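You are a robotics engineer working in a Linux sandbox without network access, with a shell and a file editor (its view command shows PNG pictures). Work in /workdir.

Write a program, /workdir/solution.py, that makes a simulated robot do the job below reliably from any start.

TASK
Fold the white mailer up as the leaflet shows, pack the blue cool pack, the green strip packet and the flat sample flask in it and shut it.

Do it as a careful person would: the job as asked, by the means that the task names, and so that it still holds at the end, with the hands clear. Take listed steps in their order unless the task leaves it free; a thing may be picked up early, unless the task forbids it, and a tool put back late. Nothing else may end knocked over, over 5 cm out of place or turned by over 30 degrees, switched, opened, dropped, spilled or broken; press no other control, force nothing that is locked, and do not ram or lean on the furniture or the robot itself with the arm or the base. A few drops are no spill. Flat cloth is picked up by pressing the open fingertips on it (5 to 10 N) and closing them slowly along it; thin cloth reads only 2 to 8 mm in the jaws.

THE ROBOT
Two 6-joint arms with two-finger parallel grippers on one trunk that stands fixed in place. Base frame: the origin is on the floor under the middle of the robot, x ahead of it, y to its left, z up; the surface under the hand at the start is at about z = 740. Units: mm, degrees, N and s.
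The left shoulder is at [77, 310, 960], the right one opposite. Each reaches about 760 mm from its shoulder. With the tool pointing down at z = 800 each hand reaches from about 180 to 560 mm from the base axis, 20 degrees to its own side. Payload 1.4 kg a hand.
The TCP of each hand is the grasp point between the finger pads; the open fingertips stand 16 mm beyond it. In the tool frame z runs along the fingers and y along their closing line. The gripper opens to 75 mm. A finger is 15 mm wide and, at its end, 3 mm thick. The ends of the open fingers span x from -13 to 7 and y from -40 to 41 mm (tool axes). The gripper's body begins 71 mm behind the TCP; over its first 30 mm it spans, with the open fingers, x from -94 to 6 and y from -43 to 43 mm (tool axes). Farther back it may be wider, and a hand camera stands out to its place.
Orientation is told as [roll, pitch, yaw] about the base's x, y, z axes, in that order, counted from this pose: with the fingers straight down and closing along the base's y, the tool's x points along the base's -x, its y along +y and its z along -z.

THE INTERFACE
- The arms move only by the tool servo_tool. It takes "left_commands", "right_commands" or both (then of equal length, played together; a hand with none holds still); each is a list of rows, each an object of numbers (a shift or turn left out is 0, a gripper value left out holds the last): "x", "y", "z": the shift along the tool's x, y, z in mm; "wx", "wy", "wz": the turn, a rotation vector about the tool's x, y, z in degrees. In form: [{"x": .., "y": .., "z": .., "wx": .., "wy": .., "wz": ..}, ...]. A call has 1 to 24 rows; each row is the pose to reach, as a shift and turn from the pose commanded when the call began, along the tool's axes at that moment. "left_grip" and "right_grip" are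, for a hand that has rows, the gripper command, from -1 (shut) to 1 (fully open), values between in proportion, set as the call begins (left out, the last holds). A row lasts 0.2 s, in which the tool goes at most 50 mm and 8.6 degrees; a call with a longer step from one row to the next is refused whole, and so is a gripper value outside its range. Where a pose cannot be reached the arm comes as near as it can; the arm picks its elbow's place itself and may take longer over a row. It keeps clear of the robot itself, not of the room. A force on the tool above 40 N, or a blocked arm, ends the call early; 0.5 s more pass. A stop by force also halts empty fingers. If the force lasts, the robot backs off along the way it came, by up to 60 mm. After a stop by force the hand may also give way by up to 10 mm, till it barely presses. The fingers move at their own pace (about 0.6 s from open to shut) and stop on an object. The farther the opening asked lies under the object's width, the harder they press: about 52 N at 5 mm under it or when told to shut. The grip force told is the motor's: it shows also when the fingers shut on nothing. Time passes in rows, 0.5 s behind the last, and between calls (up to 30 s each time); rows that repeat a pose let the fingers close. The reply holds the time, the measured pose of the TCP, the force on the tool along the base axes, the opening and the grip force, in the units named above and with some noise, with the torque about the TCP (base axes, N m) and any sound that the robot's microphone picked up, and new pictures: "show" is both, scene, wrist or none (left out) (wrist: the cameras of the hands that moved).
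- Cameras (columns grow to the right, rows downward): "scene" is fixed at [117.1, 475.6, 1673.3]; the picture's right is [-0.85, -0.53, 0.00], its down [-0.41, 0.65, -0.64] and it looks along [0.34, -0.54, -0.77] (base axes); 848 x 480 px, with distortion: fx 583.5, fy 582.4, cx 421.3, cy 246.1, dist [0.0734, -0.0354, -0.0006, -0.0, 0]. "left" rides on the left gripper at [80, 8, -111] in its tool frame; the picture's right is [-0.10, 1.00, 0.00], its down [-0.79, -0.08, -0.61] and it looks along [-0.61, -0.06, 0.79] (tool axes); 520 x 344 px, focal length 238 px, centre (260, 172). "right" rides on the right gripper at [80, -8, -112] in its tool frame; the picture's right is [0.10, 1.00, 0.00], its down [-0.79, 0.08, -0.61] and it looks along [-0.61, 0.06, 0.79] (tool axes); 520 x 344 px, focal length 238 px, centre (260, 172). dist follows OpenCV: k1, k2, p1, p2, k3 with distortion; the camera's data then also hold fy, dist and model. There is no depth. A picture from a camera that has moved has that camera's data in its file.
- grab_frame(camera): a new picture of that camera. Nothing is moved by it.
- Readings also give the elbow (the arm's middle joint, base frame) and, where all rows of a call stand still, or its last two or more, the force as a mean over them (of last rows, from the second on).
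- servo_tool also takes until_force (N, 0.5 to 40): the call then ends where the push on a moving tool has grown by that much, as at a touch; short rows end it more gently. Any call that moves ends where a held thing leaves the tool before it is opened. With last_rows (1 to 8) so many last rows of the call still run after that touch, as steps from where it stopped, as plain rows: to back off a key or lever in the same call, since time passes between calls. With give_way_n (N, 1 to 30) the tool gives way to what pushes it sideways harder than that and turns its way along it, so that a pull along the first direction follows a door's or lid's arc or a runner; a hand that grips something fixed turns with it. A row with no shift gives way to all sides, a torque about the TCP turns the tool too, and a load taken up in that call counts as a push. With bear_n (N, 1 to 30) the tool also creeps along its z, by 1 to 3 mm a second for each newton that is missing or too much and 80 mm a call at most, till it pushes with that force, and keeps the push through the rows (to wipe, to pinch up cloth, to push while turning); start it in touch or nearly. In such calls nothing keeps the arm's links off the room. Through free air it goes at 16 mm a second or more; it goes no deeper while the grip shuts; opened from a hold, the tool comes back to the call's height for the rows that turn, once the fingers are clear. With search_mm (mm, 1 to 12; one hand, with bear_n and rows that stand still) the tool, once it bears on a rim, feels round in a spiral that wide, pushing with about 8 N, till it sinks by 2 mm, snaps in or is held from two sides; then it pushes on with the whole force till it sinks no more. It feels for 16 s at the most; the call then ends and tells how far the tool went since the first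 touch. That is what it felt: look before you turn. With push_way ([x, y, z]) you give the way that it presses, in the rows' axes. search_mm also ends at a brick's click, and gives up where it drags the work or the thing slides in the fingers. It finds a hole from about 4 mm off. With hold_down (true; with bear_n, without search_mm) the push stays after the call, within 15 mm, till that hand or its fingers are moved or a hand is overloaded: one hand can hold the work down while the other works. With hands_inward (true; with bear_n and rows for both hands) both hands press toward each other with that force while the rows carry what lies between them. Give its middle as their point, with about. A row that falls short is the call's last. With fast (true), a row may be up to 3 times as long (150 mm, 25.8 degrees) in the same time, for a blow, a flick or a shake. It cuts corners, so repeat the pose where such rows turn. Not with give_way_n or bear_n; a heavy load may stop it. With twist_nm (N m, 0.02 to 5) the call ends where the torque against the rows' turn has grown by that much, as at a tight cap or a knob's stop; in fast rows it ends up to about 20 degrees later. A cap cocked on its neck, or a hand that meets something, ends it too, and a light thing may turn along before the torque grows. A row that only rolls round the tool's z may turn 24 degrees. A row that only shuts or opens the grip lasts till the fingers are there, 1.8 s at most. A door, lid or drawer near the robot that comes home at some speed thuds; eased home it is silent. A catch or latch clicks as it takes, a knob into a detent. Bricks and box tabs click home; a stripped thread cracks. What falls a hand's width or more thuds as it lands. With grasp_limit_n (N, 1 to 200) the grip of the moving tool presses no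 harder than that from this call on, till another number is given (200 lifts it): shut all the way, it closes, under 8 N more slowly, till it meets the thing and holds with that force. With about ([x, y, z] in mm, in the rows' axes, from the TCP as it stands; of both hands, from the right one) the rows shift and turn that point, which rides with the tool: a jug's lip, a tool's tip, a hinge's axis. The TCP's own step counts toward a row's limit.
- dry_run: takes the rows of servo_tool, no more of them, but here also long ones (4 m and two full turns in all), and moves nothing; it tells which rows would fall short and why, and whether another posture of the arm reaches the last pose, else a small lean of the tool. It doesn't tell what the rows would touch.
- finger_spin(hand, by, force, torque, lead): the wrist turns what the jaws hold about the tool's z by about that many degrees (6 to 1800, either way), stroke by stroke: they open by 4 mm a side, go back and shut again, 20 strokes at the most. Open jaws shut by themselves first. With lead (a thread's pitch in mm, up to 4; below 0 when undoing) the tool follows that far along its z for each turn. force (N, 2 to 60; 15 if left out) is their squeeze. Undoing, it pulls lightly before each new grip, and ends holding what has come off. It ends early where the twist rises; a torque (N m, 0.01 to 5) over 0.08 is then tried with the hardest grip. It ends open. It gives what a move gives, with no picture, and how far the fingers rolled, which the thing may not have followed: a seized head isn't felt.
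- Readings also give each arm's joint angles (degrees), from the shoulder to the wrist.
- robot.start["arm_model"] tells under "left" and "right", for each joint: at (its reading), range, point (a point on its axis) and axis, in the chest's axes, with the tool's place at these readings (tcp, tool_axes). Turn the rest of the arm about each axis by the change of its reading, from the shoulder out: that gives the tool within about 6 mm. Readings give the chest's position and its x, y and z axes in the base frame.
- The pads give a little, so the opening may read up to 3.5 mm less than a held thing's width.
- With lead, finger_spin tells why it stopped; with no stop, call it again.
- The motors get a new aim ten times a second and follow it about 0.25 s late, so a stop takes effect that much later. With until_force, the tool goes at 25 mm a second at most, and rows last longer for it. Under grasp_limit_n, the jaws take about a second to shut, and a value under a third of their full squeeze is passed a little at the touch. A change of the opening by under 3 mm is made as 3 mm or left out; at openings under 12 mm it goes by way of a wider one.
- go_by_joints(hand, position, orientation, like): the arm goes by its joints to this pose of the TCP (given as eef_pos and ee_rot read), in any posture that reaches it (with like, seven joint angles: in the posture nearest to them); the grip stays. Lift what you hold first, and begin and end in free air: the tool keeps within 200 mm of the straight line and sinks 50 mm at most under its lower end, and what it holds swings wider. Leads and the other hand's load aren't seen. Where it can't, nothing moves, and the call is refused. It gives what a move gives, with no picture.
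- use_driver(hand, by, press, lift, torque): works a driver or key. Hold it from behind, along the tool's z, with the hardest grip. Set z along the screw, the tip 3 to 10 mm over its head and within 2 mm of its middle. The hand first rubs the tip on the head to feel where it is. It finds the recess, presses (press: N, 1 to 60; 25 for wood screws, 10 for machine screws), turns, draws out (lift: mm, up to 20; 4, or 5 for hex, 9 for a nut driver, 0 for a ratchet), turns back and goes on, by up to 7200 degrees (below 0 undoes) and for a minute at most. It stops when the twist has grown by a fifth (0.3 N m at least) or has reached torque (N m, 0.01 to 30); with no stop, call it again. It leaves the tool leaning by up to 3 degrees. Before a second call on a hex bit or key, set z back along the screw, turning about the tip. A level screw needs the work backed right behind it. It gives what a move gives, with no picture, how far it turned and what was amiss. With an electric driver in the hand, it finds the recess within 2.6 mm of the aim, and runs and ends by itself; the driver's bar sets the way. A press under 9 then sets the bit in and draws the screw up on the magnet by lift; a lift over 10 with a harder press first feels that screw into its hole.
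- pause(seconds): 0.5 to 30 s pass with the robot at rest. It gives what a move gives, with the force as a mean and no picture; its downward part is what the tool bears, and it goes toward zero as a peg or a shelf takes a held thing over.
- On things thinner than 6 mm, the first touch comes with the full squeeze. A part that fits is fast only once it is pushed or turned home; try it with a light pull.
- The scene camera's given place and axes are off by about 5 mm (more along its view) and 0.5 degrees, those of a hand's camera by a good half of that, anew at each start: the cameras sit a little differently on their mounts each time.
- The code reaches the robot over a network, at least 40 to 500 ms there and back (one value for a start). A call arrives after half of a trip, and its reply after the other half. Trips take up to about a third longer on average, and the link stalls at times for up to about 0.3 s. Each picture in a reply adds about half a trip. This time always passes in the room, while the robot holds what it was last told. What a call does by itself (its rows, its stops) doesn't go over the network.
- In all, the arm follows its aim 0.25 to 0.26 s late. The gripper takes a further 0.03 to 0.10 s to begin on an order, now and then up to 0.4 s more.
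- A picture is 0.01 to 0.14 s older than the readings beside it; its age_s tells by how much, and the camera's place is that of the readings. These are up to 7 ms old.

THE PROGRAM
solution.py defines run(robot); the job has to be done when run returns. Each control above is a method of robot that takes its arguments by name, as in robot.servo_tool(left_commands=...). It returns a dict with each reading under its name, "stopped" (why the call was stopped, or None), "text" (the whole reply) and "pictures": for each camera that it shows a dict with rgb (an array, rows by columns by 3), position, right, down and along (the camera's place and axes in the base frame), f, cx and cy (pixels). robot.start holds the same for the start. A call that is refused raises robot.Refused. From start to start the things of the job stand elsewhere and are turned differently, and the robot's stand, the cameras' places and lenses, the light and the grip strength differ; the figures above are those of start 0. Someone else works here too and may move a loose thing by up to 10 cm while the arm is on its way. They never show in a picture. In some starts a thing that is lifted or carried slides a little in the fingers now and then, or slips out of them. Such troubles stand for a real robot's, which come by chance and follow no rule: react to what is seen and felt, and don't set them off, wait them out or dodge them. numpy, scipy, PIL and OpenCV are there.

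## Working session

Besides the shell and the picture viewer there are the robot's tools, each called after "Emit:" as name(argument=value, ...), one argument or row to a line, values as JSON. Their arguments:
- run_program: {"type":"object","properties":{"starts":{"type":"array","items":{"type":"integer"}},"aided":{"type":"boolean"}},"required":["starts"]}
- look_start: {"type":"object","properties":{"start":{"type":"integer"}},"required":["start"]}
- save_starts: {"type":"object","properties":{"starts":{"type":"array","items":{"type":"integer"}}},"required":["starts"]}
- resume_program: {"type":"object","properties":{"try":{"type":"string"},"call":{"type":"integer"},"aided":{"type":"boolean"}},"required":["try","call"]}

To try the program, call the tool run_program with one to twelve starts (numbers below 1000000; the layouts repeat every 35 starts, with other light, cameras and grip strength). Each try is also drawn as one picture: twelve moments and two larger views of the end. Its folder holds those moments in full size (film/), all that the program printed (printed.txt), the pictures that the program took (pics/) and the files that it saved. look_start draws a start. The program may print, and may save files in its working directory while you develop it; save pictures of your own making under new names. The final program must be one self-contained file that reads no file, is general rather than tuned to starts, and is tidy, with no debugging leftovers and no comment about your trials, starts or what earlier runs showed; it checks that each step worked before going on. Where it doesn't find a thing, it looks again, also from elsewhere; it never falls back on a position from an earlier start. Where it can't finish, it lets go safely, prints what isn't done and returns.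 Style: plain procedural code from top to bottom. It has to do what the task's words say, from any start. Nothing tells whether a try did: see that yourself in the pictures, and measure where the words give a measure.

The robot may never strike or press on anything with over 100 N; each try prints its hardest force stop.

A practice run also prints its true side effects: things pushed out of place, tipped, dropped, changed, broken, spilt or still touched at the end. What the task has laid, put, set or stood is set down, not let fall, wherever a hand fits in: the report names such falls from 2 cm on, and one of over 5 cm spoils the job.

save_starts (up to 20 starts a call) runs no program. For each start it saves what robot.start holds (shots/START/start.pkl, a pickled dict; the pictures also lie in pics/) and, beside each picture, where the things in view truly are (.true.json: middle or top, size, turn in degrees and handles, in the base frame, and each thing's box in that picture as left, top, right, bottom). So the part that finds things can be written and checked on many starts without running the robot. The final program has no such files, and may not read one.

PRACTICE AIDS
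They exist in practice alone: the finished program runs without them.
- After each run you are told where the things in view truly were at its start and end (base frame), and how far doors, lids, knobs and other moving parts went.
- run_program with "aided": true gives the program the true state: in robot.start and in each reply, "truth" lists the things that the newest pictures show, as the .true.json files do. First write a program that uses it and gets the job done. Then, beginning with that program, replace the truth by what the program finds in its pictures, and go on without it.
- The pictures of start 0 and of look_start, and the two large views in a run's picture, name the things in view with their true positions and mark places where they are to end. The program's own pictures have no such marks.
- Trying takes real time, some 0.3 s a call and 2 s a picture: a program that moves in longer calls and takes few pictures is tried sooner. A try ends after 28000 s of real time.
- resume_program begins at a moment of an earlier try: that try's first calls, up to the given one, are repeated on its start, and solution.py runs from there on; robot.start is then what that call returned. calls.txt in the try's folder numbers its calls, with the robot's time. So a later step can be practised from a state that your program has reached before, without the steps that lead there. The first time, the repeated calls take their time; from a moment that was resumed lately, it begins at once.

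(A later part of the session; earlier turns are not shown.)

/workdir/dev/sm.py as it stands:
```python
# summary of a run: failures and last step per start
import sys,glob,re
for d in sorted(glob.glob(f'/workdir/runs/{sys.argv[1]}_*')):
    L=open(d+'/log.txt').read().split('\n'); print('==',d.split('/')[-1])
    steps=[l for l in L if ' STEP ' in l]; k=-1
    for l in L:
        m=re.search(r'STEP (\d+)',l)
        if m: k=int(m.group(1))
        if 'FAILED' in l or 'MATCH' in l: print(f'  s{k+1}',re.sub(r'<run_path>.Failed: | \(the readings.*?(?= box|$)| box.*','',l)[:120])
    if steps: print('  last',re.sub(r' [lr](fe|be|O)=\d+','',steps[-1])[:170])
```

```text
truly, at the end (base frame, mm): white mailer left wall top middle [384.0, 99.0, 805.0], turned to 88.2 degrees (shut 90.0, open 0.0); white mailer right wall top middle [391.0, -91.0, 805.0], turned to 85.0 degrees (shut 90.0, open 0.0); white mailer left lid wing middle [386.0, 90.0, 779.0], turned to 93.9 degrees (shut 90.0, open 0.0); white mailer left outer wall middle [384.0, 103.0, 773.0], turned to 89.6 degrees (shut 90.0, open 0.0); white mailer left inner wall middle [385.0, 96.0, 774.0], turned to 91.1 degrees (shut 90.0, open 0.0); white mailer right lid wing middle [392.0, -81.0, 779.0], turned to 94.9 degrees (shut 90.0, open 0.0); white mailer right outer wall middle [391.0, -94.0, 773.0], turned to 89.6 degrees (shut 90.0, open 0.0); white mailer right inner wall middle [391.0, -87.0, 774.0], turned to 94.3 degrees (shut 90.0, open 0.0); white mailer lid middle [388.0, 4.0, 802.0], turned to 91.3 degrees (shut 90.0, open 0.0); white mailer front wall middle [333.0, 2.0, 773.0], turned to 89.2 degrees (shut 90.0, open 0.0); white mailer tuck flap middle [336.0, 3.0, 772.0], turned to 88.2 degrees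 (shut 90.0, open 0.0); white mailer back wall middle [441.0, 6.0, 773.0], turned to 91.2 degrees (shut 90.0, open 0.0)
truly, parts that move: white mailer right front ear turns from 90 (shut) to 0 (open) degrees: -0 at the start, -22.1 to 172 on the way, 89.5 at the end; white mailer left front ear turns from 90 (shut) to 0 (open) degrees: -0 at the start, -22.1 to 172 on the way, 89.5 at the end; white mailer right wall top turns from 90 (shut) to 0 (open) degrees: 0 at the start, -0.1 to 98.1 on the way, 85 at the end; white mailer right outer wall turns from 90 (shut) to 0 (open) degrees: -0 at the start, -0 to 90.4 on the way, 89.6 at the end; white mailer right inner wall turns from 90 (shut) to 0 (open) degrees: 0 at the start, 0 to 109.8 on the way, 94.3 at the end; white mailer front wall turns from 90 (shut) to 0 (open) degrees: 0 at the start, 0 to 146 on the way, 89.2 at the end; white mailer left outer wall turns from 90 (shut) to 0 (open) degrees: -0 at the start, -0 to 90.8 on the way, 89.6 at the end; white mailer left wall top turns from 90 (shut) to 0 (open) degrees: 0 at the start, -0.1 to 98.4 on the way, 88.2 at the end
Could not pack the cool pack: stopped in row 6 (left hand): the held thing left the tool; the commanded pose is now the measured one

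start 56: the program ran to its end; ended at 711 s after 411 calls; force stops 0; side effects: none; picture: runs/069_start56/film.png
truly, at the start (base frame, mm): white mailer middle [365.0, -31.0, 741.0], turned -84.0 degrees; blue cool pack middle [347.0, 325.0, 748.0], turned 82.0 degrees; white mailer inside top [369.0, -31.0, 743.0], turned -84.0 degrees; green strip packet middle [449.0, 249.0, 748.0], turned -41.0 degrees; flat sample flask middle [422.0, -344.0, 750.0], turned -16.0 degrees; white mailer right front ear middle [294.0, -158.0, 741.0], turned to -0.0 degrees (shut 90.0, open 0.0); white mailer front wall middle [280.0, -40.0, 741.0], turned to -0.0 degrees (shut 90.0, open 0.0); white mailer right outer wall middle [378.0, -161.0, 741.0], turned to -0.0 degrees (shut 90.0, open 0.0); white mailer right wall top middle [382.0, -195.0, 741.0], turned to 0.0 degrees (shut 90.0, open 0.0); white mailer right inner wall middle [386.0, -229.0, 741.0], turned to 0.0 degrees (shut 90.0, open 0.0); white mailer right back ear middle [461.0, -141.0, 741.0], turned to 0.0 degrees (shut 90.0, open 0.0); white mailer back wall middle [450.0, -22.0, 741.0], turned to -0.0 degrees (shut 90.0, open 0.0); white mailer left inner wall middle [344.0, 167.0, 741.0], turned to 0.0 degrees (shut 90.0, open 0.0); white mailer left wall top middle [348.0, 133.0, 741.0], turned to 0.0 degrees (shut 90.0, open 0.0); white mailer left outer wall middle [351.0, 98.0, 741.0], turned to -0.0 degrees (shut 90.0, open 0.0); white mailer left front ear middle [269.0, 78.0, 741.0], turned to -0.0 degrees (shut 90.0, open 0.0)
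truly, at the end (base frame, mm): white mailer left wall top middle [380.0, 93.0, 805.0], turned to 88.3 degrees (shut 90.0, open 0.0); white mailer right wall top middle [385.0, -97.0, 805.0], turned to 85.5 degrees (shut 90.0, open 0.0); white mailer left lid wing middle [381.0, 83.0, 779.0], turned to 95.3 degrees (shut 90.0, open 0.0); white mailer left outer wall middle [380.0, 97.0, 773.0], turned to 89.6 degrees (shut 90.0, open 0.0); white mailer left inner wall middle [380.0, 90.0, 774.0], turned to 91.0 degrees (shut 90.0, open 0.0); white mailer right lid wing middle [385.0, -86.0, 779.0], turned to 95.6 degrees (shut 90.0, open 0.0); white mailer right outer wall middle [385.0, -100.0, 773.0], turned to 89.6 degrees (shut 90.0, open 0.0); white mailer right inner wall middle [384.0, -93.0, 774.0], turned to 93.8 degrees (shut 90.0, open 0.0); white mailer lid middle [382.0, -2.0, 802.0], turned to 91.4 degrees (shut 90.0, open 0.0); white mailer front wall middle [328.0, -3.0, 773.0], turned to 89.2 degrees (shut 90.0, open 0.0); white mailer tuck flap middle [331.0, -3.0, 772.0], turned to 88.2 degrees (shut 90.0, open 0.0); white mailer back wall middle [436.0, 0.0, 773.0], turned to 91.2 degrees (shut 90.0, open 0.0)
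truly, parts that move: white mailer right front ear turns from 90 (shut) to 0 (open) degrees: -0 at the start, -21.4 to 172 on the way, 89.5 at the end; white mailer front wall turns from 90 (shut) to 0 (open) degrees: -0 at the start, -0 to 145.7 on the way, 89.2 at the end; white mailer right outer wall turns from 90 (shut) to 0 (open) degrees: -0 at the start, -0 to 90.5 on the way, 89.6 at the end; white mailer right wall top turns from 90 (shut) to 0 (open) degrees: 0 at the start, -0.2 to 98.1 on the way, 85.5 at the end; white mailer right inner wall turns from 90 (shut) to 0 (open) degrees: 0 at the start, 0 to 109.2 on the way, 93.8 at the end; white mailer right back ear turns from 90 (shut) to 0 (open) degrees: 0 at the start, -1 to 172 on the way, 89.5 at the end; white mailer back wall turns from 90 (shut) to 0 (open) degrees: -0 at the start, -0.3 to 141 on the way, 91.2 at the end; white mailer left inner wall turns from 90 (shut) to 0 (open) degrees: 0 at the start, 0 to 105.1 on the way, 91 at the end

start 63: the program ran to its end; ended at 771 s after 435 calls; force stops 0; side effects: none; picture: runs/069_start63/film.png
truly, at the start (base frame, mm): white mailer middle [405.0, 18.0, 741.0], turned -80.0 degrees; blue cool pack middle [535.0, 317.0, 748.0], turned 148.0 degrees; white mailer inside top [408.0, 19.0, 743.0], turned -80.0 degrees; green strip packet middle [355.0, 341.0, 748.0], turned 129.0 degrees; flat sample flask middle [568.0, -223.0, 750.0], turned -14.0 degrees; white mailer right front ear middle [341.0, -113.0, 741.0], turned to -0.0 degrees (shut 90.0, open 0.0); white mailer left inner wall middle [371.0, 214.0, 741.0], turned to 0.0 degrees (shut 90.0, open 0.0); white mailer left wall top middle [377.0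, 181.0, 741.0], turned to 0.0 degrees (shut 90.0, open 0.0); white mailer right outer wall middle [426.0, -110.0, 741.0], turned to -0.0 degrees (shut 90.0, open 0.0); white mailer left outer wall middle [383.0, 146.0, 741.0], turned to -0.0 degrees (shut 90.0, open 0.0); white mailer left front ear middle [302.0, 121.0, 741.0], turned to -0.0 degrees (shut 90.0, open 0.0); white mailer front wall middle [320.0, 4.0, 741.0], turned to 0.0 degrees (shut 90.0, open 0.0); white mailer right wall top middle [432.0, -144.0, 741.0], turned to 0.0 degrees (shut 90.0, open 0.0); white mailer right inner wall middle [438.0, -178.0, 741.0], turned to 0.0 degrees (shut 90.0, open 0.0); white mailer left back ear middle [468.0, 149.0, 741.0], turned to 0.0 degrees (shut 90.0, open 0.0); white mailer right back ear middle [507.0, -85.0, 741.0], turned to 0.0 degrees (shut 90.0, open 0.0)
truly, at the end (base frame, mm): white mailer left wall top middle [392.0, 120.0, 805.0], turned to 88.5 degrees (shut 90.0, open 0.0); white mailer right wall top middle [404.0, -70.0, 805.0], turned to 84.9 degrees (shut 90.0, open 0.0); white mailer left lid wing middle [394.0, 110.0, 779.0], turned to 94.9 degrees (shut 90.0, open 0.0); white mailer left outer wall middle [392.0, 123.0, 773.0], turned to 89.6 degrees (shut 90.0, open 0.0); white mailer left inner wall middle [393.0, 116.0, 774.0], turned to 90.9 degrees (shut 90.0, open 0.0); white mailer right lid wing middle [405.0, -60.0, 779.0], turned to 95.3 degrees (shut 90.0, open 0.0); white mailer right outer wall middle [404.0, -74.0, 773.0], turned to 89.6 degrees (shut 90.0, open 0.0); white mailer right inner wall middle [404.0, -67.0, 774.0], turned to 94.4 degrees (shut 90.0, open 0.0); white mailer lid middle [399.0, 25.0, 802.0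], turned to 91.4 degrees (shut 90.0, open 0.0); white mailer front wall middle [344.0, 21.0, 773.0], turned to 89.2 degrees (shut 90.0, open 0.0); white mailer tuck flap middle [347.0, 21.0, 772.0], turned to 88.2 degrees (shut 90.0, open 0.0); white mailer back wall middle [452.0, 28.0, 773.0], turned to 91.2 degrees (shut 90.0, open 0.0)
truly, parts that move: white mailer right front ear turns from 90 (shut) to 0 (open) degrees: -0 at the start, -20.7 to 172 on the way, 89.5 at the end; white mailer left inner wall turns from 90 (shut) to 0 (open) degrees: 0 at the start, 0 to 109.9 on the way, 90.9 at the end; white mailer left wall top turns from 90 (shut) to 0 (open) degrees: 0 at the start, -0.2 to 97.5 on the way, 88.5 at the end; white mailer right outer wall turns from 90 (shut) to 0 (open) degrees: -0 at the start, -0 to 90.4 on the way, 89.6 at the end; white mailer left outer wall turns from 90 (shut) to 0 (open) degrees: -0 at the start, -0 to 91.1 on the way, 89.6 at the end; white mailer left front ear turns from 90 (shut) to 0 (open) degrees: -0 at the start, -20.7 to 172 on the way, 89.5 at the end; white mailer front wall turns from 90 (shut) to 0 (open) degrees: 0 at the start, 0 to 145.5 on the way, 89.2 at the end; white mailer right wall top turns from 90 (shut) to 0 (open) degrees: 0 at the start, -0.1 to 98.2 on the way, 84.9 at the end

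start 66: the program ran to its end; ended at 568 s after 412 calls; force stops 0; side effects: none; picture: runs/069_start66/film.png
truly, at the start (base frame, mm): white mailer middle [361.0, -77.0, 741.0], turned -91.0 degrees; blue cool pack middle [489.0, 157.0, 748.0], turned 132.0 degrees; white mailer inside top [365.0, -77.0, 743.0], turned -91.0 degrees; green strip packet middle [405.0, 282.0, 748.0], turned 7.0 degrees; flat sample flask middle [468.0, -433.0, 750.0], turned 13.0 degrees; white mailer right outer wall middle [358.0, -207.0, 741.0], turned to -0.0 degrees (shut 90.0, open 0.0); white mailer left wall top middle [364.0, 88.0, 741.0], turned to 0.0 degrees (shut 90.0, open 0.0); white mailer left outer wall middle [364.0, 53.0, 741.0], turned to -0.0 degrees (shut 90.0, open 0.0); white mailer left inner wall middle [365.0, 122.0, 741.0], turned to 0.0 degrees (shut 90.0, open 0.0); white mailer right wall top middle [357.0, -242.0, 741.0], turned to 0.0 degrees (shut 90.0, open 0.0); white mailer left front ear middle [279.0, 44.0, 741.0], turned to -0.0 degrees (shut 90.0, open 0.0); white mailer right front ear middle [274.0, -194.0, 741.0], turned to -0.0 degrees (shut 90.0, open 0.0); white mailer right inner wall middle [357.0, -276.0, 741.0], turned to 0.0 degrees (shut 90.0, open 0.0); white mailer right back ear middle [442.0, -197.0, 741.0], turned to 0.0 degrees (shut 90.0, open 0.0); white mailer left back ear middle [447.0, 40.0, 741.0], turned to 0.0 degrees (shut 90.0, open 0.0); white mailer front wall middle [276.0, -75.0, 741.0], turned to 0.0 degrees (shut 90.0, open 0.0)
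truly, at the end (base frame, mm): white mailer left wall top middle [384.0, 114.0, 805.0], turned to 82.9 degrees (shut 90.0, open 0.0); white mailer right wall top middle [400.0, -75.0, 805.0], turned to 84.8 degrees (shut 90.0, open 0.0); white mailer left lid wing middle [386.0, 105.0, 779.0], turned to 93.8 degrees (shut 90.0, open 0.0); white mailer left outer wall middle [384.0, 118.0, 773.0], turned to 89.6 degrees (shut 90.0, open 0.0); white mailer left inner wall middle [384.0, 111.0, 774.0], turned to 96.3 degrees (shut 90.0, open 0.0); white mailer right lid wing middle [400.0, -66.0, 779.0], turned to 93.8 degrees (shut 90.0, open 0.0); white mailer right outer wall middle [400.0, -79.0, 773.0], turned to 89.6 degrees (shut 90.0, open 0.0); white mailer right inner wall middle [399.0, -72.0, 774.0], turned to 94.6 degrees (shut 90.0, open 0.0); white mailer lid middle [392.0, 20.0, 802.0], turned to 91.4 degrees (shut 90.0, open 0.0); white mailer front wall middle [338.0, 15.0, 773.0], turned to 89.2 degrees (shut 90.0, open 0.0); white mailer tuck flap middle [341.0, 15.0, 772.0], turned to 88.2 degrees (shut 90.0, open 0.0); white mailer back wall middle [445.0, 24.0, 773.0], turned to 91.2 degrees (shut 90.0, open 0.0)
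truly, parts that move: white mailer right outer wall turns from 90 (shut) to 0 (open) degrees: -0 at the start, -0 to 90.5 on the way, 89.6 at the end; white mailer left wall top turns from 90 (shut) to 0 (open) degrees: 0 at the start, -0.1 to 97.6 on the way, 82.9 at the end; white mailer left outer wall turns from 90 (shut) to 0 (open) degrees: -0 at the start, -0 to 91 on the way, 89.6 at the end; white mailer left inner wall turns from 90 (shut) to 0 (open) degrees: 0 at the start, 0 to 109.8 on the way, 96.3 at the end; white mailer right wall top turns from 90 (shut) to 0 (open) degrees: 0 at the start, -0.1 to 98 on the way, 84.8 at the end; white mailer left front ear turns from 90 (shut) to 0 (open) degrees: -0 at the start, -19.7 to 172 on the way, 89.5 at the end; white mailer right front ear turns from 90 (shut) to 0 (open) degrees: -0 at the start, -19.7 to 172 on the way, 89.5 at the end; white mailer right inner wall turns from 90 (shut) to 0 (open) degrees: 0 at the start, 0 to 110.5 on the way, 94.6 at the end
```

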